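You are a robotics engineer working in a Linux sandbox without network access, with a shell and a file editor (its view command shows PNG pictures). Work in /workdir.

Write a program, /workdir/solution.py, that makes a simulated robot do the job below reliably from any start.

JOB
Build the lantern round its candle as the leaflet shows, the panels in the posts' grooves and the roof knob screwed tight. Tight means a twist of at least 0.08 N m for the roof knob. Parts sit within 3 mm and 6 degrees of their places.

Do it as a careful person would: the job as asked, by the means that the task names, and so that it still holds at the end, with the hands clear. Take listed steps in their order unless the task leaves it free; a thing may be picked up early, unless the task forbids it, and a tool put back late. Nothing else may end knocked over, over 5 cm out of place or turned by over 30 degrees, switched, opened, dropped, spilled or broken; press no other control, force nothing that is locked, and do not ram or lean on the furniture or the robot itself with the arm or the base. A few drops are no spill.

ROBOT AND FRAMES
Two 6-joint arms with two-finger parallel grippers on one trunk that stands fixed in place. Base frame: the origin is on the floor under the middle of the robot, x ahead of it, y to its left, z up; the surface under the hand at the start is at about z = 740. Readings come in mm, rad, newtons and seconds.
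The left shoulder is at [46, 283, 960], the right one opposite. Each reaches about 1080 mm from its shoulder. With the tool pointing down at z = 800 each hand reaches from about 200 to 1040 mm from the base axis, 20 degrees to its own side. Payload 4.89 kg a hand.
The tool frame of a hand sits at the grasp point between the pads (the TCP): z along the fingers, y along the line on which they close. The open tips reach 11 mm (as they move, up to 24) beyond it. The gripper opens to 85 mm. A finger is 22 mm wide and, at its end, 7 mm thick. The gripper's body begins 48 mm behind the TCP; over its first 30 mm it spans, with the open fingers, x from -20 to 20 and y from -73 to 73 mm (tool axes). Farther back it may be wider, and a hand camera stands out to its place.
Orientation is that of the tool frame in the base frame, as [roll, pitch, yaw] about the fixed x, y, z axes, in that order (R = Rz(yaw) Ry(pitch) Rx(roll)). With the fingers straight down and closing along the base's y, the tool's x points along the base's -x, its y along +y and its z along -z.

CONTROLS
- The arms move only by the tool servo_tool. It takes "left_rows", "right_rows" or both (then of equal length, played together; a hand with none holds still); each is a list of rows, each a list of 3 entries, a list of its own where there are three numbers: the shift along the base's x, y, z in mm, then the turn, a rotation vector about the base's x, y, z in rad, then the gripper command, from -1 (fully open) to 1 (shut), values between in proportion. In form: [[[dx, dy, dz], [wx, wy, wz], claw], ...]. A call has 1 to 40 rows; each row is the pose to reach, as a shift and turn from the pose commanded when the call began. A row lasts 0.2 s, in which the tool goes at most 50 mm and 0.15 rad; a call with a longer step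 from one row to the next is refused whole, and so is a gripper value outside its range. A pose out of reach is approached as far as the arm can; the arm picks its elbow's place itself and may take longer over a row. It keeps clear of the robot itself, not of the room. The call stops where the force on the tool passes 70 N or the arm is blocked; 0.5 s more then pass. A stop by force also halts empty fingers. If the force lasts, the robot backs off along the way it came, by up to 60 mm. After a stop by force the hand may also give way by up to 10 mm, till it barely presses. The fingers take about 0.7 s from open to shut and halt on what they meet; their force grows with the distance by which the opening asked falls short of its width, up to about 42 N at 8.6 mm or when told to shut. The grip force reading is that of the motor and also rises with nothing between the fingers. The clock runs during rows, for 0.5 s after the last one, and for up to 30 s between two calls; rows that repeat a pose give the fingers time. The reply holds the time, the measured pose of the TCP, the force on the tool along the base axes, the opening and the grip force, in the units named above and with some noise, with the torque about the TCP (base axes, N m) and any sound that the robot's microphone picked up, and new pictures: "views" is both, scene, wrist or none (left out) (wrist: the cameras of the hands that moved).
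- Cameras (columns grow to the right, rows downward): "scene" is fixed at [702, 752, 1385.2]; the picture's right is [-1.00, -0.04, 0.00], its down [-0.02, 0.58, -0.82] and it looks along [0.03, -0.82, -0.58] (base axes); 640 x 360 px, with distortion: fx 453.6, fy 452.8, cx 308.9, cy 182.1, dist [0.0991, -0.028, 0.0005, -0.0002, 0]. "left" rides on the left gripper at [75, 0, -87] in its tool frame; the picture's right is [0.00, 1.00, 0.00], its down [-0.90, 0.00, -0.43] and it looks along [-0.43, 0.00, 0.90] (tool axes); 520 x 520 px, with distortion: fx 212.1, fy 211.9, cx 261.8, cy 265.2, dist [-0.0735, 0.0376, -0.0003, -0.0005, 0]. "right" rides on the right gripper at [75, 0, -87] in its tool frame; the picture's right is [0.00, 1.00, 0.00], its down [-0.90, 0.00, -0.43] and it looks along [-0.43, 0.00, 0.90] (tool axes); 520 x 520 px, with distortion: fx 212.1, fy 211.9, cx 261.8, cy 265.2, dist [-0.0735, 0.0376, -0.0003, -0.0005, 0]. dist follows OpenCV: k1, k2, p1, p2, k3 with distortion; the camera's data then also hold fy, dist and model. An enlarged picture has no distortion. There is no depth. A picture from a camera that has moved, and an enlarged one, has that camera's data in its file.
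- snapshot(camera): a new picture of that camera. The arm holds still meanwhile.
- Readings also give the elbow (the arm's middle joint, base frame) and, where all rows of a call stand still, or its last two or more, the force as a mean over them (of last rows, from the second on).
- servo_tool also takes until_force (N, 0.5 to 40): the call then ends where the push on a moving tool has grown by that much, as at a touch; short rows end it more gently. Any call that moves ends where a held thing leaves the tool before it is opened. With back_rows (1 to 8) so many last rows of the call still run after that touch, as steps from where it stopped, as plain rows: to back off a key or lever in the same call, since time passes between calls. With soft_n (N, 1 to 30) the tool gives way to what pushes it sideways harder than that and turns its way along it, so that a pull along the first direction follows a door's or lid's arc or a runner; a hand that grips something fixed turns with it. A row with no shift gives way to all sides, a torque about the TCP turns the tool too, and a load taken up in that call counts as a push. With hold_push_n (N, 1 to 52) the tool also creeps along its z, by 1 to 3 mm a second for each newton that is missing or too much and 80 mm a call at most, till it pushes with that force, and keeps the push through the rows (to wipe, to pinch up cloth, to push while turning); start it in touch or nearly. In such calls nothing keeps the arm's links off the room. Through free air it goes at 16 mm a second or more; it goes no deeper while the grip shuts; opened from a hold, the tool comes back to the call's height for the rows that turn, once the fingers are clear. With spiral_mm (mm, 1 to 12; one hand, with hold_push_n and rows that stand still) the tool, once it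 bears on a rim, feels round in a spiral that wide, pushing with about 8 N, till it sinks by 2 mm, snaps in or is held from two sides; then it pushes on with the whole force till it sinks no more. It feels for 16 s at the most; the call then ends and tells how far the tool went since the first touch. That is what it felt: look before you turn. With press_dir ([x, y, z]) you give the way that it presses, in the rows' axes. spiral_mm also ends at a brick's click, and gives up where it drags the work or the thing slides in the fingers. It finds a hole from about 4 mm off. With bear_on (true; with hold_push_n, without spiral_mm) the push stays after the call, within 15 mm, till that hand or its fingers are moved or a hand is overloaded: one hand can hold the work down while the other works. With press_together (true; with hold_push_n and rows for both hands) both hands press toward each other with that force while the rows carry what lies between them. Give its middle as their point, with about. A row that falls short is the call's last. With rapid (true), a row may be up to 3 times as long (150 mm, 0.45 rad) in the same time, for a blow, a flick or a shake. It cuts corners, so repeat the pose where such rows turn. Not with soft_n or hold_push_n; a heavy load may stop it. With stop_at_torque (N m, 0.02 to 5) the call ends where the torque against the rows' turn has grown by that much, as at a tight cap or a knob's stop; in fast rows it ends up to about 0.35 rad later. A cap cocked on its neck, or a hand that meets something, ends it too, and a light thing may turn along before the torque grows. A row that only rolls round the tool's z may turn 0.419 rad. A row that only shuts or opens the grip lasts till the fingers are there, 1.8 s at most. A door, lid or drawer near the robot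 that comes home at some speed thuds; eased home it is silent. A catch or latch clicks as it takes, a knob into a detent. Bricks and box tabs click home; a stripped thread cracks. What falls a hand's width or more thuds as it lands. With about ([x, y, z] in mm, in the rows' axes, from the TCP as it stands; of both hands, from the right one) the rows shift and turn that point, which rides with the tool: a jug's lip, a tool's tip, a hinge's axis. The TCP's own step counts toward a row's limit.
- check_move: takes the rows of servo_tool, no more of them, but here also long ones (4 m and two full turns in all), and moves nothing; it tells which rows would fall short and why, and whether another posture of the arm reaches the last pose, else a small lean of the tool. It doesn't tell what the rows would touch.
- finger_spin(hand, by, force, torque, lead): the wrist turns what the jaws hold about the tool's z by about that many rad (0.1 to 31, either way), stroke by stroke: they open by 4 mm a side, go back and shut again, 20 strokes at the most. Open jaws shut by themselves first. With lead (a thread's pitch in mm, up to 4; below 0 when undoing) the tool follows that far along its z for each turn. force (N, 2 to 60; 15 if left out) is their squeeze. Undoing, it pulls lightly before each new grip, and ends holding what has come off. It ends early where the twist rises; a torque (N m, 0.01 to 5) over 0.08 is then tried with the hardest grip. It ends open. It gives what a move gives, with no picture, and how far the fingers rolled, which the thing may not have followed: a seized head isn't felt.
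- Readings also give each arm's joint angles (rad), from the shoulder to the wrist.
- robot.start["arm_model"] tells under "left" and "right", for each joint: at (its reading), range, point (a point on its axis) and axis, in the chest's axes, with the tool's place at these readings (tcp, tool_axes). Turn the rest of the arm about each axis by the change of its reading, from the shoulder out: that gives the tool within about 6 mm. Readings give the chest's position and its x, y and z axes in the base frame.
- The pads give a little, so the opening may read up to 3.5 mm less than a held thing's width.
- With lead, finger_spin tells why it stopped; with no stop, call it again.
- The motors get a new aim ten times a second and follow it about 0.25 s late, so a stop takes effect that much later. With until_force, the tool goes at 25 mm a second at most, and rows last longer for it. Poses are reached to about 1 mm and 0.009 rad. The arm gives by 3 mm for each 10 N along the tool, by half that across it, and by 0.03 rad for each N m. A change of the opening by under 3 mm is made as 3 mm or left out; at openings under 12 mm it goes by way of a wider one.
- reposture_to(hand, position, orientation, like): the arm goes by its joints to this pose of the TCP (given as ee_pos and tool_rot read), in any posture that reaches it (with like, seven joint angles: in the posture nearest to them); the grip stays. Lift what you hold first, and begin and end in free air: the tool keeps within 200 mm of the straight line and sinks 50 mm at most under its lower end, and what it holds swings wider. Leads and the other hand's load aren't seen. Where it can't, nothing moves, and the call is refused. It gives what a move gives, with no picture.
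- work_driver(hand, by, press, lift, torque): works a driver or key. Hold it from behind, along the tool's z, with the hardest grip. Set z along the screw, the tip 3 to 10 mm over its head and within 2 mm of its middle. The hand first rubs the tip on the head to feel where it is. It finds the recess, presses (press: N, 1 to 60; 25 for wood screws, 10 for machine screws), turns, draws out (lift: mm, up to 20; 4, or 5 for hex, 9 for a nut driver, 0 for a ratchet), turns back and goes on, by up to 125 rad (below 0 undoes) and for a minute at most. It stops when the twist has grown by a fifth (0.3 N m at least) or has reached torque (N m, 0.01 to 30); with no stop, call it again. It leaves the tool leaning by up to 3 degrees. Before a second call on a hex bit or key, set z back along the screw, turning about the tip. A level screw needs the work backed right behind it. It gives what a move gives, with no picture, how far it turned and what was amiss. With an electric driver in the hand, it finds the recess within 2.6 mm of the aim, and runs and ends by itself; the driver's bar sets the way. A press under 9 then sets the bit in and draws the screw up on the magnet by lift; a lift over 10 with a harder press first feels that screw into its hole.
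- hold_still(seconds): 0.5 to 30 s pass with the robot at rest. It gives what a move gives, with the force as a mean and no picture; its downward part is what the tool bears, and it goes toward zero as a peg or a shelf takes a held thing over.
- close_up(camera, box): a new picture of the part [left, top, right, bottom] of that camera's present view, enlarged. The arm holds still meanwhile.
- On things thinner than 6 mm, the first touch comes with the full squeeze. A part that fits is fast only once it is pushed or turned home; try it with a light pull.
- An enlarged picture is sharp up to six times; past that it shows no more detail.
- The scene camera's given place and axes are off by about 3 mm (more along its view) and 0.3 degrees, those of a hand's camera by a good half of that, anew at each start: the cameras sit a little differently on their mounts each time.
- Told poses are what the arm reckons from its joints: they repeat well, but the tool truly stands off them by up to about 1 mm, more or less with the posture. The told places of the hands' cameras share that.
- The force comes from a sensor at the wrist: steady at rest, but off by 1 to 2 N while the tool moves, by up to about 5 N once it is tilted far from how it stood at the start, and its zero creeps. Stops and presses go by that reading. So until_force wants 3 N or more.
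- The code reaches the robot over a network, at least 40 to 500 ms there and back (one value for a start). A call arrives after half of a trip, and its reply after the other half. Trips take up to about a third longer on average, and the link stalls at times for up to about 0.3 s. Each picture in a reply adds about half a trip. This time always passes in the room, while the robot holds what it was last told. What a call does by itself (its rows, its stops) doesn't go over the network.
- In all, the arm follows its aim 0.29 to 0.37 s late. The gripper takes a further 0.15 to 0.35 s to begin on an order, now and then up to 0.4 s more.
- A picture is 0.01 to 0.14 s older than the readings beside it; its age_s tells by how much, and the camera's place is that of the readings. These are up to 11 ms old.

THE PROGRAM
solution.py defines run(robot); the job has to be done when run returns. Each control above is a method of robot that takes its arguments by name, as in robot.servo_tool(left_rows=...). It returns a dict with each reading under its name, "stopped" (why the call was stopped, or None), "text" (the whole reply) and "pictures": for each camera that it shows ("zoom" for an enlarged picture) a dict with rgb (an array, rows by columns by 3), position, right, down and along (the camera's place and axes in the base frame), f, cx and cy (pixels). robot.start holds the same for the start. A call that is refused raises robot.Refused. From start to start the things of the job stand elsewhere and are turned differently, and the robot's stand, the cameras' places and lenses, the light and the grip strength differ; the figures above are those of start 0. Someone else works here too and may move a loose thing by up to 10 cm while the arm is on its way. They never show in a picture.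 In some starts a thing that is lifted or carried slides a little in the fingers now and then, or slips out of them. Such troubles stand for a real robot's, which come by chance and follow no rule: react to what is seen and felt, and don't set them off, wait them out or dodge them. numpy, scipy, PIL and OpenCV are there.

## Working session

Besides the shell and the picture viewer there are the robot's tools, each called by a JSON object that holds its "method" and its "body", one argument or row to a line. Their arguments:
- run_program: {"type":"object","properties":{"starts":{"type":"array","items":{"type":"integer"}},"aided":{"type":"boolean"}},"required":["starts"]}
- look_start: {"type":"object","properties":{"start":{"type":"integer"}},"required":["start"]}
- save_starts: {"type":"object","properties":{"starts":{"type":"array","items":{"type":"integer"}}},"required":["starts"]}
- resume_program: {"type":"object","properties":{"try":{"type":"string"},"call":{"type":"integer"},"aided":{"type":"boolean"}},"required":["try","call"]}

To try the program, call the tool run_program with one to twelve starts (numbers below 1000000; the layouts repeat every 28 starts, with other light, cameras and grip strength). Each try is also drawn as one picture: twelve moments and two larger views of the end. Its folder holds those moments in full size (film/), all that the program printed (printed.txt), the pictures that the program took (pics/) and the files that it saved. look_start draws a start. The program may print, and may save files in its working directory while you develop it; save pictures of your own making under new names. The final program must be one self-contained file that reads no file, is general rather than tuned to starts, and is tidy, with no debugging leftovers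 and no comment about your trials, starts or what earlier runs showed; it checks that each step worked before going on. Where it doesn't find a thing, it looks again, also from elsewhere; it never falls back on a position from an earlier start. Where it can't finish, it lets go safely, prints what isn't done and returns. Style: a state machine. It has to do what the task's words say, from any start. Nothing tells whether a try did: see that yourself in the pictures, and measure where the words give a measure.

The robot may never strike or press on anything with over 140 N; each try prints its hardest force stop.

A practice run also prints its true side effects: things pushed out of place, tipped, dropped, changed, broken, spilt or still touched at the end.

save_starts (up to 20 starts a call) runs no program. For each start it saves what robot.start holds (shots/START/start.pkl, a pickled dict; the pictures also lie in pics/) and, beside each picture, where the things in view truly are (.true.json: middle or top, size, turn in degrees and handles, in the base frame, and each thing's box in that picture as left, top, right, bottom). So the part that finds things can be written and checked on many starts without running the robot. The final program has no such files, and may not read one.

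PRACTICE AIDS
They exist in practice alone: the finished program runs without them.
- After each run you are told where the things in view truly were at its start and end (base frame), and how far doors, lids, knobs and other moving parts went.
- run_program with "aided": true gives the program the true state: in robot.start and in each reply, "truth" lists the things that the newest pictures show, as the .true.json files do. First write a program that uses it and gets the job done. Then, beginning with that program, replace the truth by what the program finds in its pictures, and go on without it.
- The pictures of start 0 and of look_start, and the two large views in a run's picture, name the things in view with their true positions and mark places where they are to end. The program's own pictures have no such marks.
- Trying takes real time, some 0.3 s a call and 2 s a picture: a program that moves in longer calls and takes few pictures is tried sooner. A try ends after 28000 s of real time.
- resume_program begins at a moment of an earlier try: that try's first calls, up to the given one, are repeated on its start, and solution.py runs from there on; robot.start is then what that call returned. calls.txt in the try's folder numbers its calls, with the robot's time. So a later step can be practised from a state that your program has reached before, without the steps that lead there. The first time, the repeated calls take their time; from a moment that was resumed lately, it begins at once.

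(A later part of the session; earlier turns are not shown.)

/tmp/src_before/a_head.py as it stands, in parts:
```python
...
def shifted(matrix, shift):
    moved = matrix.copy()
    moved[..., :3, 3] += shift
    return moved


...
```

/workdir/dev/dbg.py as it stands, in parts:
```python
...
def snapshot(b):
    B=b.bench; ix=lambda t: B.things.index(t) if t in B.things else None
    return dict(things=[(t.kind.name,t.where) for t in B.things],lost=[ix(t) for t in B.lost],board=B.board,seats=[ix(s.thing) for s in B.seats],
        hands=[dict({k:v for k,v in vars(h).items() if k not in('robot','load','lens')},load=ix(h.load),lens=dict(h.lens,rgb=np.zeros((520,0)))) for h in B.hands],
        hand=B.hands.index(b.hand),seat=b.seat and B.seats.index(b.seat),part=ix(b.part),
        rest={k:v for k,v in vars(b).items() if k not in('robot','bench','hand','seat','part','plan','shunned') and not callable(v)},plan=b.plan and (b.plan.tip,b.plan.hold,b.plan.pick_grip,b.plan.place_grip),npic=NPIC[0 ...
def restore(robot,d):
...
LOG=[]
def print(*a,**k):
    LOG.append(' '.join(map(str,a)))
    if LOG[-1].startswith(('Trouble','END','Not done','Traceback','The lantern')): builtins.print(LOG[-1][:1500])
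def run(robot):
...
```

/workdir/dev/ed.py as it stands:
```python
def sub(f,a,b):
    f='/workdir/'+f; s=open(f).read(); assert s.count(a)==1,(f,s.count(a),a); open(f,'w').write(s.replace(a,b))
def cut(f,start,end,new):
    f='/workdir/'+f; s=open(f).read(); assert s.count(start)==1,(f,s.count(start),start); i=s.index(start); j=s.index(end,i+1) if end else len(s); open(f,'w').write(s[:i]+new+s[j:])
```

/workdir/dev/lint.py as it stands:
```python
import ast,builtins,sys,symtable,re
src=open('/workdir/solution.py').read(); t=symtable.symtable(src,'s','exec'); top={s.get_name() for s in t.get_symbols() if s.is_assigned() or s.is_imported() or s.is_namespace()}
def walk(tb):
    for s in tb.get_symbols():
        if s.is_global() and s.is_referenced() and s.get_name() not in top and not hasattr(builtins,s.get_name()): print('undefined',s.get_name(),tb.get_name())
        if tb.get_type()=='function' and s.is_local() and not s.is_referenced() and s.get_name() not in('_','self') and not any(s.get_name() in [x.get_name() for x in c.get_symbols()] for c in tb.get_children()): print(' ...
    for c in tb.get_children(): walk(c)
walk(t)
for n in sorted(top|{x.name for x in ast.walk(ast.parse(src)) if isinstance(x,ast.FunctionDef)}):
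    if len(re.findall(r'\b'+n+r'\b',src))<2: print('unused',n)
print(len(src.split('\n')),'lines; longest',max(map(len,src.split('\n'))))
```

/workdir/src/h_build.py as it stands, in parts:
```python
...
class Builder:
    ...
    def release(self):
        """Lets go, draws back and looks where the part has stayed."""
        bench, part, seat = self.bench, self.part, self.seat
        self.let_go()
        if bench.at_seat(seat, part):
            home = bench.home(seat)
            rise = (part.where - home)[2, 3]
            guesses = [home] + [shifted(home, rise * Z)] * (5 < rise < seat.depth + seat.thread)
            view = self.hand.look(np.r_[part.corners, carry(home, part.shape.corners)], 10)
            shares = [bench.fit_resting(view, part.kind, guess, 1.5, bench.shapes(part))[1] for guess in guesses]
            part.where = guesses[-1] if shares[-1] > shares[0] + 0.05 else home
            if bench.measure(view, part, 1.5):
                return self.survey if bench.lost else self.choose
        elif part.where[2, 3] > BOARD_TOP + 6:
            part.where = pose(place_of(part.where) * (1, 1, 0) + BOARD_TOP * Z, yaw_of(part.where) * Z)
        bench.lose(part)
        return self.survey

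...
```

```bash
cd /workdir; python3 - <<'E'
import sys; sys.path.insert(0,'dev')
from ed import *
sub('src/h_build.py',"guesses = [home] + [shifted(home, rise * Z)] * (5 < rise < seat.depth + seat.thread)","guesses = [home, shifted(home, rise * Z)] if 5 < rise < seat.depth + seat.thread else [home]")
sub('dev/dbg.py',"'part','plan','shunned')","'part','plan','shunned','missed')")
sub('dev/dbg.py',"builtins.print(LOG[-1][:1500])","builtins.print(LOG[-1][-500:])")
E
dev/build.sh dbg.py; python3 dev/lint.py | head; time python3 dev/sim.py 0 3
```

```text
unused local .0 genexpr
unused local hollow __init__
unused local name gathered
unused local matrix quarters
unused local .0 genexpr
unused local normals leverage
unused local grain leverage
unused local pixels leverage
unused local .0 genexpr
unused local .0 genexpr
0 (14, 'bringpost') (15, 'bringpanel') di:r7/108 ca:r0/141 po:r2/38 po:l0/42 po:l0/26 po:l0/36 pa:l1/18L30 pa:l1/26 pa:l1/51 pa:l0/33 to:l8/107 ro:r0/123 do:r7/59 kn:r10/67
3 (4, 'enterknob') (5, 'lowerpanel') di:r7/18 ca:r0/80 po:l2/26L38 po:l0/17 po:l2/24 po:l0/47 pa:l1/16L-30 pa:l1/17 pa:l1/32 pa:l6/3T to:l8/89 ro:r0/58 do:r7/47 kn:r10/4
real	0m23.732s
user	0m23.968s
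sys	0m0.164s
```

{"method": "run_program", "body": {
  "starts": [108]
}}

```text
start 108: the program ran to its end; ended at 1190 s after 521 calls; force stops 0; side effects: none; picture: runs/025_start108/film.png
truly, at the start (base frame, mm): candle dish middle [880.0, -315.0, 757.0], turned -90.0 degrees; pillar candle middle [846.0, -421.0, 787.0], turned 152.0 degrees; corner post middle [852.0, 63.0, 823.0], turned -90.0 degrees; crossed panel middle [770.0, 200.0, 810.0], turned -90.0 degrees; corner post middle [852.0, -3.0, 823.0], turned -180.0 degrees; crossed panel middle [820.0, 200.0, 810.0], turned -90.0 degrees; corner post middle [918.0, 63.0, 823.0], turned 0.0 degrees; crossed panel middle [870.0, 200.0, 810.0], turned -90.0 degrees; corner post middle [918.0, -3.0, 823.0], turned -90.0 degrees; crossed panel middle [920.0, 200.0, 810.0], turned -90.0 degrees; top frame middle [718.0, 27.0, 758.0], turned -90.0 degrees; lantern roof middle [723.0, -400.0, 792.0], turned -91.0 degrees; cupola dome middle [905.0, -523.0, 756.0], turned -60.0 degrees; roof knob middle [739.0, -576.0, 762.0], turned -154.0 degrees; lantern base middle [775.0, -165.0, 764.0], turned -90.0 degrees; lantern work board middle [785.0, -165.0, 754.0], turned -90.0 degrees
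truly, at the end (base frame, mm): candle dish middle [775.0, -165.0, 781.0], turned -97.0 degrees; pillar candle middle [774.0, -165.0, 816.0], turned 152.0 degrees; corner post middle [833.0, -107.0, 831.0], turned -180.0 degrees; crossed panel middle [833.0, -165.0, 836.0], turned -90.0 degrees; corner post middle [833.0, -223.0, 831.0], turned 90.0 degrees; crossed panel middle [776.0, -223.0, 836.0], turned -180.0 degrees; corner post middle [717.0, -107.0, 831.0], turned -90.0 degrees; crossed panel middle [717.0, -166.0, 836.0], turned -90.0 degrees; corner post middle [717.0, -223.0, 831.0], turned 0.0 degrees; crossed panel middle [775.0, -107.0, 836.0], turned 0.0 degrees; top frame middle [775.0, -165.0, 904.0], turned -90.0 degrees; lantern roof middle [774.0, -165.0, 948.0], turned -89.0 degrees; cupola dome middle [774.0, -165.0, 974.0], turned -19.0 degrees; roof knob middle [774.0, -165.0, 994.0], turned 171.0 degrees
The lantern is built and its knob is tight.
END 521 calls 168 pics t1190 r1945 built 15
```

```bash
cd /workdir; cp solution.py /tmp/good_025.py; cp -r src /tmp/src_025; python3 dev/st4.py 'runs/025*'
```

```text
(no output)
```

View /workdir/runs/025_start108/film.png

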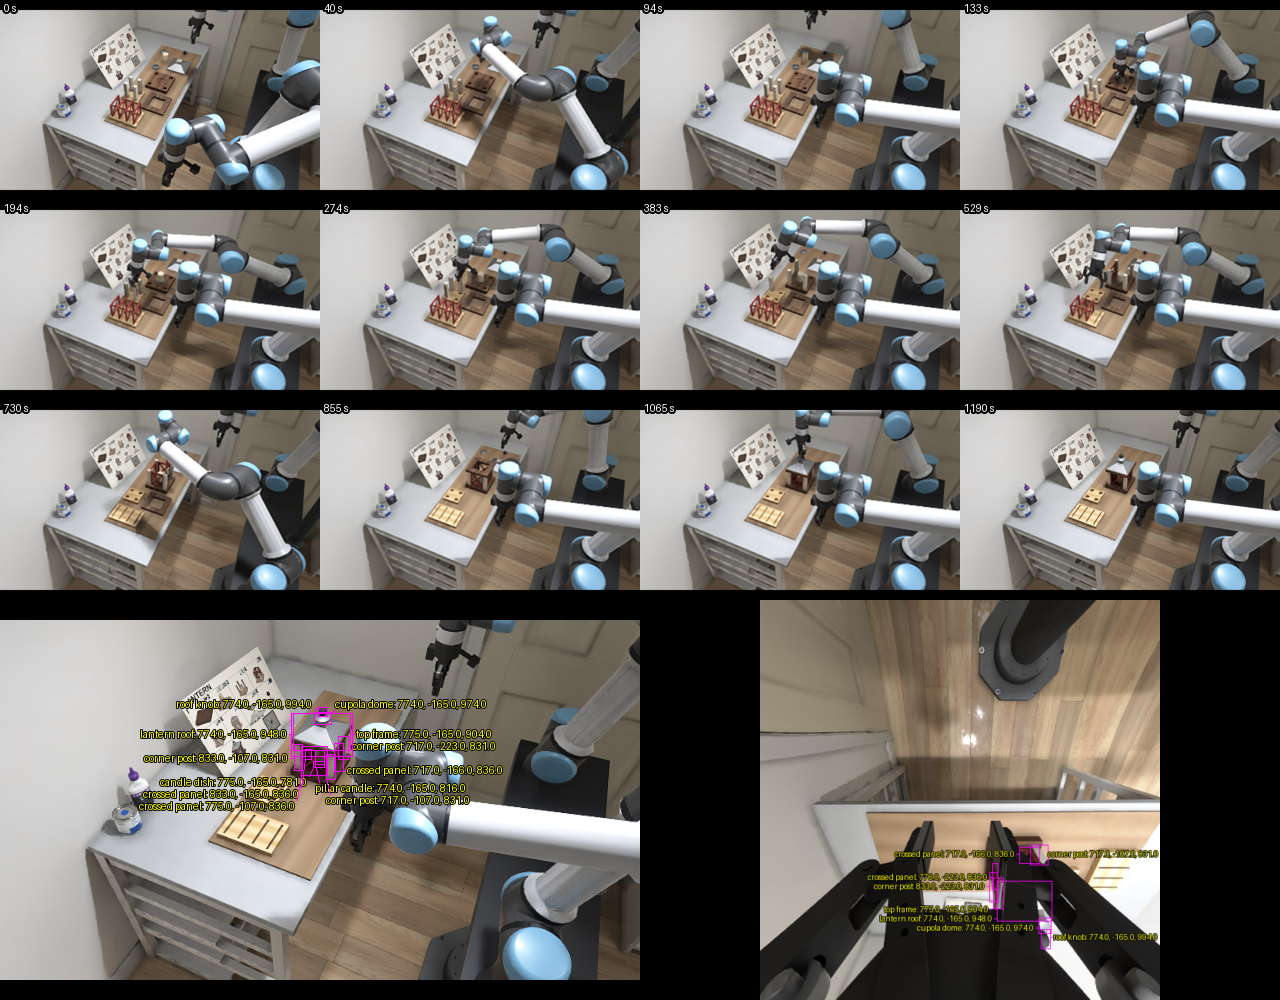

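{"method": "run_program", "body": {
  "starts": [109,110,111,112,113,114,115,116,117,118,119,120]
}}

```text
start 109: the program ran to its end; ended at 1837 s after 871 calls; force stops 0; side effects: none; picture: runs/026_start109/film.png
truly, at the start (base frame, mm): candle dish middle [963.0, -441.0, 757.0], turned 141.0 degrees; pillar candle middle [769.0, -517.0, 787.0], turned -38.0 degrees; corner post middle [852.0, 63.0, 823.0], turned -90.0 degrees; crossed panel middle [770.0, 200.0, 810.0], turned -90.0 degrees; corner post middle [852.0, -3.0, 823.0], turned -180.0 degrees; crossed panel middle [820.0, 200.0, 810.0], turned -90.0 degrees; corner post middle [918.0, 63.0, 823.0], turned 0.0 degrees; crossed panel middle [870.0, 200.0, 810.0], turned -90.0 degrees; corner post middle [918.0, -3.0, 823.0], turned -90.0 degrees; crossed panel middle [920.0, 200.0, 810.0], turned -90.0 degrees; top frame middle [718.0, 27.0, 758.0], turned -90.0 degrees; lantern roof middle [725.0, -355.0, 792.0], turned -90.0 degrees; cupola dome middle [848.0, -520.0, 756.0], turned -71.0 degrees; roof knob middle [676.0, -468.0, 762.0], turned 83.0 degrees; lantern base middle [775.0, -165.0, 764.0], turned -90.0 degrees; lantern work board middle [785.0, -165.0, 754.0], turned -90.0 degrees
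truly, at the end (base frame, mm): candle dish middle [775.0, -165.0, 781.0], turned 142.0 degrees; corner post middle [833.0, -223.0, 831.0], turned 90.0 degrees; crossed panel middle [833.0, -164.0, 836.0], turned -90.0 degrees; corner post middle [833.0, -107.0, 831.0], turned -180.0 degrees; crossed panel middle [774.0, -223.0, 836.0], turned 180.0 degrees; corner post middle [717.0, -223.0, 831.0], turned 0.0 degrees; crossed panel middle [716.0, -164.0, 836.0], turned -90.0 degrees; corner post middle [717.0, -107.0, 831.0], turned -90.0 degrees; crossed panel middle [774.0, -107.0, 836.0], turned 0.0 degrees; top frame middle [775.0, -165.0, 904.0], turned -90.0 degrees; lantern roof middle [774.0, -165.0, 948.0], turned -90.0 degrees; cupola dome middle [775.0, -165.0, 974.0], turned -37.0 degrees; roof knob middle [716.0, -297.0, 762.0], turned 113.0 degrees
Trouble: the post has left the fingers
Trouble: the knob has left the fingers
Trouble: the knob does not go in
Trouble: the knob does not go in
Trouble: the right hand finds no way
Trouble: the right hand finds no way
Trouble: the right hand finds no way
Trouble: the right hand finds no way
Trouble: the right hand finds no way
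Not done: knob not in its place; roof knob not tight
END 871 calls 315 pics t1837 r3355 built 14

start 110: the program ran to its end; ended at 1171 s after 507 calls; force stops 0; side effects: none; picture: runs/026_start110/film.png
truly, at the start (base frame, mm): candle dish middle [880.0, -215.0, 757.0], turned -90.0 degrees; pillar candle middle [931.0, -305.0, 787.0], turned 127.0 degrees; corner post middle [852.0, 163.0, 823.0], turned -90.0 degrees; crossed panel middle [770.0, 300.0, 810.0], turned -90.0 degrees; corner post middle [852.0, 97.0, 823.0], turned -180.0 degrees; crossed panel middle [820.0, 300.0, 810.0], turned -90.0 degrees; corner post middle [918.0, 163.0, 823.0], turned 0.0 degrees; crossed panel middle [870.0, 300.0, 810.0], turned -90.0 degrees; corner post middle [918.0, 97.0, 823.0], turned -90.0 degrees; crossed panel middle [920.0, 300.0, 810.0], turned -90.0 degrees; top frame middle [718.0, 127.0, 758.0], turned -90.0 degrees; lantern roof middle [725.0, -255.0, 792.0], turned -90.0 degrees; cupola dome middle [851.0, -499.0, 756.0], turned 100.0 degrees; roof knob middle [748.0, -478.0, 762.0], turned 166.0 degrees; lantern work board middle [785.0, -65.0, 754.0], turned -90.0 degrees
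truly, at the end (base frame, mm): candle dish middle [775.0, -65.0, 781.0], turned -90.0 degrees; pillar candle middle [775.0, -65.0, 816.0], turned 127.0 degrees; corner post middle [717.0, -123.0, 831.0], turned 0.0 degrees; crossed panel middle [775.0, -123.0, 836.0], turned -180.0 degrees; corner post middle [717.0, -7.0, 831.0], turned -89.0 degrees; crossed panel middle [717.0, -65.0, 836.0], turned 90.0 degrees; corner post middle [833.0, -123.0, 831.0], turned 90.0 degrees; crossed panel middle [775.0, -7.0, 836.0], turned -180.0 degrees; corner post middle [833.0, -7.0, 831.0], turned 180.0 degrees; crossed panel middle [833.0, -65.0, 836.0], turned -90.0 degrees; top frame middle [775.0, -65.0, 904.0], turned -90.0 degrees; lantern roof middle [775.0, -65.0, 948.0], turned -89.0 degrees; cupola dome middle [775.0, -65.0, 974.0], turned 141.0 degrees; roof knob middle [775.0, -65.0, 994.0], turned 125.0 degrees
The lantern is built and its knob is tight.
END 507 calls 165 pics t1171 r2355 built 15

start 111: the program ran to its end; ended at 2425 s after 1188 calls; force stops 0; side effects: none; picture: runs/026_start111/film.png
truly, at the start (base frame, mm): candle dish middle [880.0, -215.0, 757.0], turned -90.0 degrees; pillar candle middle [944.0, -341.0, 787.0], turned -137.0 degrees; corner post middle [852.0, 163.0, 823.0], turned -90.0 degrees; crossed panel middle [770.0, 300.0, 810.0], turned -90.0 degrees; corner post middle [852.0, 97.0, 823.0], turned -180.0 degrees; crossed panel middle [820.0, 300.0, 810.0], turned -90.0 degrees; corner post middle [918.0, 163.0, 823.0], turned 0.0 degrees; crossed panel middle [870.0, 300.0, 810.0], turned -90.0 degrees; corner post middle [918.0, 97.0, 823.0], turned -90.0 degrees; crossed panel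 middle [920.0, 300.0, 810.0], turned -90.0 degrees; top frame middle [718.0, 127.0, 758.0], turned -90.0 degrees; lantern roof middle [725.0, -255.0, 792.0], turned -90.0 degrees; cupola dome middle [836.0, -426.0, 756.0], turned 79.0 degrees; roof knob middle [764.0, -360.0, 762.0], turned 156.0 degrees; lantern work board middle [785.0, -65.0, 754.0], turned -90.0 degrees; lantern base middle [775.0, -65.0, 764.0], turned -90.0 degrees
truly, at the end (base frame, mm): candle dish middle [775.0, -65.0, 781.0], turned -90.0 degrees; pillar candle middle [775.0, -65.0, 816.0], turned -136.0 degrees; corner post middle [717.0, -7.0, 831.0], turned -90.0 degrees; crossed panel middle [770.0, 300.0, 810.0], turned -90.0 degrees; corner post middle [831.0, -9.0, 832.0], turned 180.0 degrees; crossed panel middle [820.0, 300.0, 810.0], turned -90.0 degrees; corner post middle [833.0, -123.0, 831.0], turned 90.0 degrees; crossed panel middle [870.0, 300.0, 810.0], turned -90.0 degrees; corner post middle [866.0, 29.0, 816.0], turned -136.0 degrees; crossed panel middle [920.0, 300.0, 810.0], turned -90.0 degrees; top frame middle [718.0, 127.0, 758.0], turned -90.0 degrees; lantern roof middle [725.0, -255.0, 792.0], turned -90.0 degrees; cupola dome middle [836.0, -426.0, 756.0], turned 79.0 degrees; roof knob middle [764.0, -360.0, 762.0], turned 156.0 degrees
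Trouble: the post has left the fingers
Not done: post not in its place; panel not in its place; panel not in its place; panel not in its place; panel not in its place; top frame not in its place; roof not in its place; dome not in its place; knob not in its place; roof knob not tight
END 1188 calls 743 pics t2424 r4187 built 6

start 112: the program ran to its end; ended at 1429 s after 567 calls; force stops 0; side effects: none; picture: runs/026_start112/film.png
truly, at the start (base frame, mm): candle dish middle [868.0, -291.0, 757.0], turned -163.0 degrees; pillar candle middle [884.0, -463.0, 787.0], turned 74.0 degrees; corner post middle [852.0, 163.0, 823.0], turned -90.0 degrees; crossed panel middle [770.0, 300.0, 810.0], turned -90.0 degrees; corner post middle [852.0, 97.0, 823.0], turned -180.0 degrees; crossed panel middle [820.0, 300.0, 810.0], turned -90.0 degrees; corner post middle [918.0, 163.0, 823.0], turned 0.0 degrees; crossed panel middle [870.0, 300.0, 810.0], turned -90.0 degrees; corner post middle [918.0, 97.0, 823.0], turned -90.0 degrees; crossed panel middle [920.0, 300.0, 810.0], turned -90.0 degrees; top frame middle [718.0, 127.0, 758.0], turned -90.0 degrees; lantern roof middle [725.0, -255.0, 792.0], turned -90.0 degrees; cupola dome middle [925.0, -370.0, 756.0], turned -168.0 degrees; roof knob middle [818.0, -466.0, 762.0], turned -101.0 degrees; lantern base middle [775.0, -65.0, 764.0], turned -90.0 degrees; lantern work board middle [785.0, -65.0, 754.0], turned -90.0 degrees
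truly, at the end (base frame, mm): candle dish middle [775.0, -65.0, 781.0], turned -163.0 degrees; pillar candle middle [775.0, -64.0, 816.0], turned 125.0 degrees; corner post middle [833.0, -7.0, 831.0], turned 180.0 degrees; crossed panel middle [717.0, -65.0, 836.0], turned 90.0 degrees; corner post middle [833.0, -123.0, 831.0], turned 90.0 degrees; crossed panel middle [775.0, -7.0, 836.0], turned -180.0 degrees; corner post middle [717.0, -123.0, 831.0], turned 0.0 degrees; crossed panel middle [775.0, -123.0, 836.0], turned -180.0 degrees; corner post middle [717.0, -7.0, 831.0], turned -90.0 degrees; crossed panel middle [833.0, -65.0, 836.0], turned -89.0 degrees; top frame middle [775.0, -65.0, 904.0], turned -90.0 degrees; lantern roof middle [775.0, -65.0, 948.0], turned -91.0 degrees; cupola dome middle [775.0, -65.0, 974.0], turned -149.0 degrees; roof knob middle [775.0, -65.0, 994.0], turned -143.0 degrees
Trouble: the candle has left the fingers
Trouble: the roof has left the fingers
The lantern is built and its knob is tight.
END 567 calls 187 pics t1429 r2569 built 15

start 113: the program ran to its end; ended at 1189 s after 507 calls; force stops 0; side effects: none; picture: runs/026_start113/film.png
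truly, at the start (base frame, mm): candle dish middle [880.0, -215.0, 757.0], turned -90.0 degrees; pillar candle middle [923.0, -325.0, 787.0], turned 5.0 degrees; corner post middle [852.0, 163.0, 823.0], turned -90.0 degrees; crossed panel middle [770.0, 300.0, 810.0], turned -90.0 degrees; corner post middle [852.0, 97.0, 823.0], turned -180.0 degrees; crossed panel middle [820.0, 300.0, 810.0], turned -90.0 degrees; corner post middle [918.0, 163.0, 823.0], turned 0.0 degrees; crossed panel middle [870.0, 300.0, 810.0], turned -90.0 degrees; corner post middle [918.0, 97.0, 823.0], turned -90.0 degrees; crossed panel middle [920.0, 300.0, 810.0], turned -90.0 degrees; top frame middle [718.0, 127.0, 758.0], turned -90.0 degrees; lantern roof middle [725.0, -255.0, 792.0], turned -90.0 degrees; cupola dome middle [701.0, -400.0, 756.0], turned 73.0 degrees; roof knob middle [773.0, -462.0, 762.0], turned 72.0 degrees; lantern base middle [775.0, -65.0, 764.0], turned -90.0 degrees
truly, at the end (base frame, mm): candle dish middle [775.0, -65.0, 781.0], turned -90.0 degrees; pillar candle middle [775.0, -65.0, 816.0], turned 6.0 degrees; corner post middle [717.0, -123.0, 831.0], turned 1.0 degrees; crossed panel middle [717.0, -65.0, 836.0], turned 90.0 degrees; corner post middle [717.0, -7.0, 831.0], turned -90.0 degrees; crossed panel middle [775.0, -7.0, 836.0], turned -180.0 degrees; corner post middle [833.0, -123.0, 831.0], turned 90.0 degrees; crossed panel middle [775.0, -123.0, 836.0], turned -180.0 degrees; corner post middle [833.0, -7.0, 831.0], turned -180.0 degrees; crossed panel middle [833.0, -65.0, 836.0], turned -90.0 degrees; top frame middle [775.0, -65.0, 904.0], turned -90.0 degrees; lantern roof middle [775.0, -65.0, 948.0], turned -89.0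 degrees; cupola dome middle [775.0, -65.0, 974.0], turned 94.0 degrees; roof knob middle [775.0, -65.0, 994.0], turned 31.0 degrees
The lantern is built and its knob is tight.
END 507 calls 163 pics t1189 r2389 built 15

start 114: the program ran to its end; ended at 1244 s after 532 calls; force stops 0; side effects: none; picture: runs/026_start114/film.png
truly, at the start (base frame, mm): candle dish middle [891.0, -262.0, 757.0], turned -164.0 degrees; pillar candle middle [914.0, -359.0, 787.0], turned 176.0 degrees; corner post middle [852.0, 163.0, 823.0], turned -90.0 degrees; crossed panel middle [770.0, 300.0, 810.0], turned -90.0 degrees; corner post middle [852.0, 97.0, 823.0], turned -180.0 degrees; crossed panel middle [820.0, 300.0, 810.0], turned -90.0 degrees; corner post middle [918.0, 163.0, 823.0], turned 0.0 degrees; crossed panel middle [870.0, 300.0, 810.0], turned -90.0 degrees; corner post middle [918.0, 97.0, 823.0], turned -90.0 degrees; crossed panel middle [920.0, 300.0, 810.0], turned -90.0 degrees; top frame middle [718.0, 127.0, 758.0], turned -90.0 degrees; lantern roof middle [725.0, -255.0, 792.0], turned -90.0 degrees; cupola dome middle [935.0, -440.0, 756.0], turned 40.0 degrees; roof knob middle [746.0, -444.0, 762.0], turned -65.0 degrees; lantern base middle [775.0, -65.0, 764.0], turned -90.0 degrees
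truly, at the end (base frame, mm): candle dish middle [775.0, -65.0, 781.0], turned -84.0 degrees; pillar candle middle [775.0, -65.0, 816.0], turned 175.0 degrees; corner post middle [833.0, -7.0, 831.0], turned -179.0 degrees; crossed panel middle [717.0, -65.0, 836.0], turned 90.0 degrees; corner post middle [833.0, -123.0, 831.0], turned 90.0 degrees; crossed panel middle [775.0, -7.0, 836.0], turned -180.0 degrees; corner post middle [717.0, -123.0, 831.0], turned 0.0 degrees; crossed panel middle [775.0, -123.0, 836.0], turned -180.0 degrees; corner post middle [717.0, -7.0, 831.0], turned -90.0 degrees; crossed panel middle [833.0, -65.0, 836.0], turned -90.0 degrees; top frame middle [775.0, -65.0, 904.0], turned -90.0 degrees; lantern roof middle [775.0, -65.0, 948.0], turned -89.0 degrees; cupola dome middle [775.0, -64.0, 974.0], turned 61.0 degrees; roof knob middle [775.0, -65.0, 994.0], turned -106.0 degrees
Trouble: the roof has left the fingers
The lantern is built and its knob is tight.
END 532 calls 175 pics t1244 r2492 built 15

start 115: the program ran to its end; ended at 1376 s after 610 calls; force stops 0; side effects: none; picture: runs/026_start115/film.png
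truly, at the start (base frame, mm): candle dish middle [930.0, -165.0, 757.0], turned -90.0 degrees; pillar candle middle [930.0, -255.0, 787.0], turned -90.0 degrees; corner post middle [902.0, 213.0, 823.0], turned -90.0 degrees; crossed panel middle [820.0, 350.0, 810.0], turned -90.0 degrees; corner post middle [902.0, 147.0, 823.0], turned -180.0 degrees; crossed panel middle [870.0, 350.0, 810.0], turned -90.0 degrees; corner post middle [968.0, 213.0, 823.0], turned 0.0 degrees; crossed panel middle [920.0, 350.0, 810.0], turned -90.0 degrees; corner post middle [968.0, 147.0, 823.0], turned -90.0 degrees; crossed panel middle [970.0, 350.0, 810.0], turned -90.0 degrees; top frame middle [768.0, 177.0, 758.0], turned -90.0 degrees; lantern roof middle [775.0, -205.0, 792.0], turned -90.0 degrees; cupola dome middle [906.0, -351.0, 756.0], turned 81.0 degrees; roof knob middle [832.0, -426.0, 762.0], turned -154.0 degrees
truly, at the end (base frame, mm): candle dish middle [825.0, -14.0, 781.0], turned -74.0 degrees; pillar candle middle [826.0, -14.0, 816.0], turned -90.0 degrees; corner post middle [767.0, 43.0, 831.0], turned -90.0 degrees; crossed panel middle [883.0, -15.0, 836.0], turned -90.0 degrees; corner post middle [883.0, -73.0, 831.0], turned 90.0 degrees; crossed panel middle [825.0, 43.0, 836.0], turned -180.0 degrees; corner post middle [767.0, -73.0, 831.0], turned 0.0 degrees; crossed panel middle [767.0, -15.0, 836.0], turned 90.0 degrees; corner post middle [883.0, 43.0, 831.0], turned 180.0 degrees; crossed panel middle [825.0, -73.0, 836.0], turned 0.0 degrees; top frame middle [825.0, -15.0, 904.0], turned -90.0 degrees; lantern roof middle [825.0, -15.0, 948.0], turned -90.0 degrees; cupola dome middle [825.0, -16.0, 974.0], turned 81.0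 degrees; roof knob middle [825.0, -15.0, 994.0], turned 152.0 degrees
Trouble: the dish has left the fingers
Trouble: the roof has left the fingers
The lantern is built and its knob is tight.
END 610 calls 207 pics t1376 r2615 built 15

start 116: the program ran to its end; ended at 1225 s after 510 calls; force stops 0; side effects: none; picture: runs/026_start116/film.png
truly, at the start (base frame, mm): candle dish middle [880.0, -215.0, 757.0], turned -90.0 degrees; pillar candle middle [902.0, -314.0, 787.0], turned -179.0 degrees; corner post middle [852.0, 163.0, 823.0], turned -90.0 degrees; crossed panel middle [770.0, 300.0, 810.0], turned -90.0 degrees; corner post middle [852.0, 97.0, 823.0], turned -180.0 degrees; crossed panel middle [820.0, 300.0, 810.0], turned -90.0 degrees; corner post middle [918.0, 163.0, 823.0], turned 0.0 degrees; crossed panel middle [870.0, 300.0, 810.0], turned -90.0 degrees; corner post middle [918.0, 97.0, 823.0], turned -90.0 degrees; crossed panel middle [920.0, 300.0, 810.0], turned -90.0 degrees; top frame middle [718.0, 127.0, 758.0], turned -90.0 degrees; lantern roof middle [725.0, -255.0, 792.0], turned -90.0 degrees; cupola dome middle [900.0, -427.0, 756.0], turned -70.0 degrees; roof knob middle [728.0, -364.0, 762.0], turned -83.0 degrees; lantern base middle [775.0, -65.0, 764.0], turned -90.0 degrees; lantern work board middle [785.0, -65.0, 754.0], turned -90.0 degrees
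truly, at the end (base frame, mm): candle dish middle [775.0, -65.0, 781.0], turned -11.0 degrees; pillar candle middle [775.0, -65.0, 816.0], turned -179.0 degrees; corner post middle [717.0, -123.0, 831.0], turned 1.0 degrees; crossed panel middle [717.0, -65.0, 836.0], turned 90.0 degrees; corner post middle [717.0, -7.0, 831.0], turned -90.0 degrees; crossed panel middle [775.0, -7.0, 836.0], turned -180.0 degrees; corner post middle [833.0, -123.0, 831.0], turned 90.0 degrees; crossed panel middle [775.0, -123.0, 836.0], turned -179.0 degrees; corner post middle [833.0, -7.0, 831.0], turned -180.0 degrees; crossed panel middle [833.0, -64.0, 836.0], turned -90.0 degrees; top frame middle [775.0, -65.0, 904.0], turned -90.0 degrees; lantern roof middle [775.0, -65.0, 948.0], turned -89.0 degrees; cupola dome middle [775.0, -64.0, 974.0], turned -50.0 degrees; roof knob middle [775.0, -65.0, 994.0], turned -139.0 degrees
The lantern is built and its knob is tight.
END 510 calls 165 pics t1225 r2471 built 15

start 117: the program ran to its end; ended at 1335 s after 510 calls; force stops 0; side effects: none; picture: runs/026_start117/film.png
truly, at the start (base frame, mm): candle dish middle [975.0, -311.0, 754.0], turned 62.0 degrees; pillar candle middle [718.0, -319.0, 787.0], turned 11.0 degrees; corner post middle [852.0, 263.0, 823.0], turned -90.0 degrees; crossed panel middle [770.0, 400.0, 810.0], turned -90.0 degrees; corner post middle [852.0, 197.0, 823.0], turned 180.0 degrees; crossed panel middle [820.0, 400.0, 810.0], turned -90.0 degrees; corner post middle [918.0, 263.0, 823.0], turned 0.0 degrees; crossed panel middle [870.0, 400.0, 810.0], turned -90.0 degrees; corner post middle [918.0, 197.0, 823.0], turned -90.0 degrees; crossed panel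 middle [920.0, 400.0, 810.0], turned -90.0 degrees; top frame middle [718.0, 227.0, 758.0], turned -90.0 degrees; lantern roof middle [725.0, -155.0, 792.0], turned -90.0 degrees; cupola dome middle [841.0, -217.0, 756.0], turned -5.0 degrees; roof knob middle [755.0, -379.0, 762.0], turned -136.0 degrees
truly, at the end (base frame, mm): candle dish middle [775.0, 35.0, 781.0], turned 62.0 degrees; pillar candle middle [775.0, 35.0, 816.0], turned 11.0 degrees; corner post middle [717.0, 93.0, 831.0], turned -90.0 degrees; crossed panel middle [717.0, 35.0, 836.0], turned 90.0 degrees; corner post middle [833.0, -23.0, 831.0], turned 90.0 degrees; crossed panel middle [775.0, -23.0, 836.0], turned 180.0 degrees; corner post middle [717.0, -23.0, 831.0], turned 0.0 degrees; crossed panel middle [775.0, 93.0, 836.0], turned 180.0 degrees; corner post middle [833.0, 93.0, 831.0], turned 180.0 degrees; crossed panel middle [833.0, 35.0, 836.0], turned 90.0 degrees; top frame middle [775.0, 35.0, 904.0], turned -90.0 degrees; lantern roof middle [775.0, 35.0, 948.0], turned -91.0 degrees; cupola dome middle [776.0, 35.0, 974.0], turned -26.0 degrees; roof knob middle [775.0, 35.0, 994.0], turned -176.0 degrees
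The lantern is built and its knob is tight.
END 510 calls 164 pics t1335 r2557 built 15

start 118: the program ran to its end; ended at 1278 s after 509 calls; force stops 0; side effects: none; picture: runs/026_start118/film.png
truly, at the start (base frame, mm): candle dish middle [924.0, -171.0, 757.0], turned 127.0 degrees; pillar candle middle [804.0, -276.0, 787.0], turned -65.0 degrees; corner post middle [852.0, 263.0, 823.0], turned -90.0 degrees; crossed panel middle [770.0, 400.0, 810.0], turned -90.0 degrees; corner post middle [852.0, 197.0, 823.0], turned -180.0 degrees; crossed panel middle [820.0, 400.0, 810.0], turned -90.0 degrees; corner post middle [918.0, 263.0, 823.0], turned 0.0 degrees; crossed panel middle [870.0, 400.0, 810.0], turned -90.0 degrees; corner post middle [918.0, 197.0, 823.0], turned -90.0 degrees; crossed panel middle [920.0, 400.0, 810.0], turned -90.0 degrees; top frame middle [718.0, 227.0, 758.0], turned -90.0 degrees; lantern roof middle [725.0, -155.0, 792.0], turned -90.0 degrees; cupola dome middle [780.0, -376.0, 756.0], turned 52.0 degrees; roof knob middle [935.0, -276.0, 762.0], turned 1.0 degrees; lantern work board middle [785.0, 35.0, 754.0], turned -90.0 degrees; lantern base middle [775.0, 35.0, 764.0], turned -90.0 degrees
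truly, at the end (base frame, mm): candle dish middle [775.0, 35.0, 781.0], turned 127.0 degrees; pillar candle middle [775.0, 35.0, 816.0], turned 15.0 degrees; corner post middle [717.0, 93.0, 831.0], turned -90.0 degrees; crossed panel middle [717.0, 35.0, 836.0], turned 90.0 degrees; corner post middle [833.0, -23.0, 831.0], turned 90.0 degrees; crossed panel middle [775.0, 93.0, 836.0], turned -180.0 degrees; corner post middle [717.0, -23.0, 831.0], turned 1.0 degrees; crossed panel middle [775.0, -23.0, 836.0], turned -180.0 degrees; corner post middle [833.0, 93.0, 831.0], turned -179.0 degrees; crossed panel middle [833.0, 36.0, 836.0], turned 90.0 degrees; top frame middle [775.0, 35.0, 904.0], turned -90.0 degrees; lantern roof middle [775.0, 35.0, 948.0], turned -89.0 degrees; cupola dome middle [775.0, 35.0, 974.0], turned 73.0 degrees; roof knob middle [775.0, 35.0, 994.0], turned -117.0 degrees
The lantern is built and its knob is tight.
END 509 calls 164 pics t1278 r2388 built 15

start 119: the program ran to its end; ended at 2894 s after 1187 calls; force stops 0; side effects: none; picture: runs/026_start119/film.png
truly, at the start (base frame, mm): candle dish middle [953.0, -438.0, 757.0], turned 95.0 degrees; pillar candle middle [907.0, -586.0, 787.0], turned 67.0 degrees; corner post middle [852.0, 63.0, 823.0], turned -90.0 degrees; crossed panel middle [770.0, 200.0, 810.0], turned -90.0 degrees; corner post middle [852.0, -3.0, 823.0], turned -180.0 degrees; crossed panel middle [820.0, 200.0, 810.0], turned -90.0 degrees; corner post middle [918.0, 63.0, 823.0], turned 0.0 degrees; crossed panel middle [870.0, 200.0, 810.0], turned -90.0 degrees; corner post middle [918.0, -3.0, 823.0], turned -90.0 degrees; crossed panel middle [920.0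, 200.0, 810.0], turned -90.0 degrees; top frame middle [718.0, 27.0, 758.0], turned -90.0 degrees; lantern roof middle [725.0, -355.0, 792.0], turned -90.0 degrees; cupola dome middle [850.0, -407.0, 756.0], turned 55.0 degrees; roof knob middle [829.0, -588.0, 762.0], turned -167.0 degrees; lantern base middle [775.0, -165.0, 764.0], turned -90.0 degrees
truly, at the end (base frame, mm): candle dish middle [775.0, -164.0, 781.0], turned 96.0 degrees; pillar candle middle [775.0, -164.0, 816.0], turned 151.0 degrees; corner post middle [833.0, -107.0, 831.0], turned 180.0 degrees; crossed panel middle [833.0, -165.0, 836.0], turned -90.0 degrees; corner post middle [833.0, -223.0, 831.0], turned 90.0 degrees; crossed panel middle [775.0, -223.0, 836.0], turned -180.0 degrees; corner post middle [717.0, -107.0, 831.0], turned -90.0 degrees; crossed panel middle [717.0, -164.0, 836.0], turned -90.0 degrees; corner post middle [717.0, -223.0, 831.0], turned 0.0 degrees; crossed panel middle [775.0, -107.0, 836.0], turned 0.0 degrees; top frame middle [775.0, -165.0, 904.0], turned -90.0 degrees; lantern roof middle [775.0, -166.0, 948.0], turned -90.0 degrees; cupola dome middle [775.0, -166.0, 974.0], turned 75.0 degrees; roof knob middle [872.0, -489.0, 762.0], turned -29.0 degrees
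Trouble: the knob has left the fingers
Trouble: the knob does not go in
Trouble: the knob does not go in
Trouble: the knob does not go in
Trouble: the knob does not go in
Trouble: the knob does not go in
Trouble: the knob does not go in
Not done: knob not in its place; roof knob not tight
END 1187 calls 361 pics t2893 r4736 built 14

start 120: the program ran to its end; ended at 1193 s after 520 calls; force stops 0; side effects: none; picture: runs/026_start120/film.png
truly, at the start (base frame, mm): candle dish middle [880.0, -215.0, 757.0], turned -90.0 degrees; pillar candle middle [916.0, -317.0, 787.0], turned -131.0 degrees; corner post middle [852.0, 163.0, 823.0], turned -90.0 degrees; crossed panel middle [770.0, 300.0, 810.0], turned -90.0 degrees; corner post middle [852.0, 97.0, 823.0], turned -180.0 degrees; crossed panel middle [820.0, 300.0, 810.0], turned -90.0 degrees; corner post middle [918.0, 163.0, 823.0], turned 0.0 degrees; crossed panel middle [870.0, 300.0, 810.0], turned -90.0 degrees; corner post middle [918.0, 97.0, 823.0], turned -90.0 degrees; crossed panel middle [920.0, 300.0, 810.0], turned -90.0 degrees; top frame middle [718.0, 127.0, 758.0], turned -90.0 degrees; lantern roof middle [725.0, -255.0, 792.0], turned -90.0 degrees; cupola dome middle [710.0, -424.0, 756.0], turned 147.0 degrees; roof knob middle [848.0, -490.0, 762.0], turned 117.0 degrees; lantern base middle [775.0, -65.0, 764.0], turned -90.0 degrees; lantern work board middle [785.0, -65.0, 754.0], turned -90.0 degrees
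truly, at the end (base frame, mm): candle dish middle [775.0, -64.0, 781.0], turned -90.0 degrees; pillar candle middle [775.0, -64.0, 816.0], turned -132.0 degrees; corner post middle [717.0, -123.0, 831.0], turned 1.0 degrees; crossed panel middle [717.0, -65.0, 836.0], turned 90.0 degrees; corner post middle [717.0, -7.0, 831.0], turned -90.0 degrees; crossed panel middle [775.0, -7.0, 836.0], turned -180.0 degrees; corner post middle [833.0, -123.0, 831.0], turned 90.0 degrees; crossed panel middle [775.0, -123.0, 836.0], turned -180.0 degrees; corner post middle [833.0, -7.0, 831.0], turned -180.0 degrees; crossed panel middle [833.0, -65.0, 836.0], turned -90.0 degrees; top frame middle [775.0, -65.0, 904.0], turned -89.0 degrees; lantern roof middle [775.0, -65.0, 948.0], turned -89.0 degrees; cupola dome middle [775.0, -64.0, 974.0], turned 169.0 degrees; roof knob middle [775.0, -65.0, 994.0], turned 78.0 degrees
The lantern is built and its knob is tight.
END 520 calls 168 pics t1193 r2309 built 15
```

```bash
cd /workdir; cat dev/st4.py; ls runs/026_start119 | head -5; grep -n "=====\|Trouble\|>>" runs/026_start119/log.txt | tail -40
```

```text
import sys,re,glob,numpy as np
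for run in sorted(sum([glob.glob('/workdir/runs/'+a) for a in sys.argv[1:]],[])):
    L=open(run+'/log.txt').read().split('\n'); st=None; out=[]; cur=None; fits={}
    def close():
        for (n,s),g in fits.items():
            k=int(np.argmax([x[0]-h for x,h in zip(g,(0,.05,.05,.12))]))
            if k or g[k][0]<.7: cur.append(f'<{s[0]}{n}:c{k} {g[0][0]:.2f}>{g[k][0]:.2f} r{np.linalg.norm(g[k][1]):.0f}>')
        fits.clear()
    for l in L:
        if l.startswith('===='): name=l.split()[1]; cur=['|'+name[:3]]; out.append(cur); first=None
        if l.startswith('['):
            if cur: close()
            st=l.split()[-1]; first=None
            if st in('recover','put_back'): cur.append(st.upper())
        m=re.match(r'    v(\d+) (\S+) (\S+) n(\d) d\[(.*?)\] r\[(.*?)\]',l)
        if m and cur and m[2].startswith(name) and st in('pick','bring','sound','enter','lower') and not (m[2]=='top' and name!='top'):
            first=first or m[1]
            if st!='pick' or m[1]!=first: fits.setdefault((m[1],st),[]).append((float(m[3]),np.array(m[6].split(),float)))
        m=re.match(r' +feel (\S+) (\S)\S+ rel \[(.*?)\]',l)
        if m:
            close(); z=float(m[3].split()[2]); depth={'pos':18,'pan':122,'kno':3.6}.get(name[:3],0)
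            if st=='sound' and m[2]=='S' and abs(z-depth)>1.0: cur.append(f'snd{z-depth:.1f}')
            if st=='enter' and m[2]=='S' and z>2.2: cur.append(f'P{z:.0f}')
            if st=='lower' and m[2]=='S' and abs(z)>1.2: cur.append(f'L{z:.1f}')
    print(run[-11:],' '.join(' '.join(c) for c in out if len(c)>1))
calls.txt
film
film.png
log.txt
pics
138:==================== dish right [ 952.5 -438.8  775.8] yaw -0 lean 0 -> [ 776.  -165.1  799.8] yaw 0 lean 0
167:==================== candle right [ 906.5 -585.2  809.5] yaw -80 lean 10 -> [ 772.2 -164.9  839. ] yaw -0 lean 10
199:==================== post right [851.   63.1 886.6] yaw -0 lean 10 -> [ 832.6 -105.7  894.6] yaw -90 lean 10
268:==================== post right [851.9  -5.7 886.6] yaw -1 lean 10 -> [ 832.9 -221.4  894.6] yaw -90 lean 10
332:==================== post left [917.1  63.1 886.6] yaw -0 lean 10 -> [ 717.  -105.4  894.6] yaw -90 lean 10
395:==================== post right [917.5  -4.4 887.4] yaw -1 lean 20 -> [ 718.8 -227.4  895.4] yaw 90 lean 20
454:==================== panel right [770.7 196.5 868.5] yaw 90 lean 20 -> [ 833.1 -169.8  894.5] yaw 90 lean 20
539:==================== panel right [820.9 193.9 868.5] yaw 90 lean 30 -> [ 768.9 -224.6  894.5] yaw 1 lean 30
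625:==================== panel left [919.  202.8 868.5] yaw -90 lean 20 -> [ 770.  -107.5  894.5] yaw -0 lean 20
690:==================== panel left [869.1 202.7 868.5] yaw -90 lean 20 -> [ 717.4 -161.   894.5] yaw -90 lean 20
760:==================== top frame left [717.   88.3 776.3] yaw 0 lean 10 -> [ 773.9 -103.6  922.3] yaw 0 lean 10
790:==================== roof right [ 722.6 -355.8  818.8] yaw 0 lean 10 -> [ 773.4 -165.7  974.8] yaw 0 lean 10
825:==================== dome right [ 849.5 -407.7  771.4] yaw -20 lean 0 -> [ 774.1 -166.9  989.4] yaw -0 lean 0
858:==================== knob right [ 828.6 -588.8  775.2] yaw -40 lean 0 -> [ 774.2 -167.  1013.2] yaw 60 lean 0
869:      >> 1175.9 ['stopped in row 7 (right hand): the held thing left the tool; the commanded pose is now the measured one']
870:Trouble: the knob has left the fingers
884:==================== knob right [ 877.7 -491.8  775.2] yaw -40 lean 0 -> [ 774.2 -166.7 1013.2] yaw 60 lean 0
1162:Trouble: the knob does not go in
1439:Trouble: the knob does not go in
1458:==================== knob right [ 876.7 -490.7  775.2] yaw -20 lean 0 -> [ 774.5 -166.8 1013.2] yaw 60 lean 0
1736:Trouble: the knob does not go in
2008:Trouble: the knob does not go in
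2027:==================== knob right [ 875.1 -489.4  775.2] yaw -0 lean 0 -> [ 774.5 -166.6 1013.2] yaw 60 lean 0
2312:Trouble: the knob does not go in
2589:Trouble: the knob does not go in
2608:==================== knob right [ 873.2 -489.8  775.2] yaw -0 lean 0 -> [ 774.5 -166.5 1013.2] yaw 60 lean 0
```

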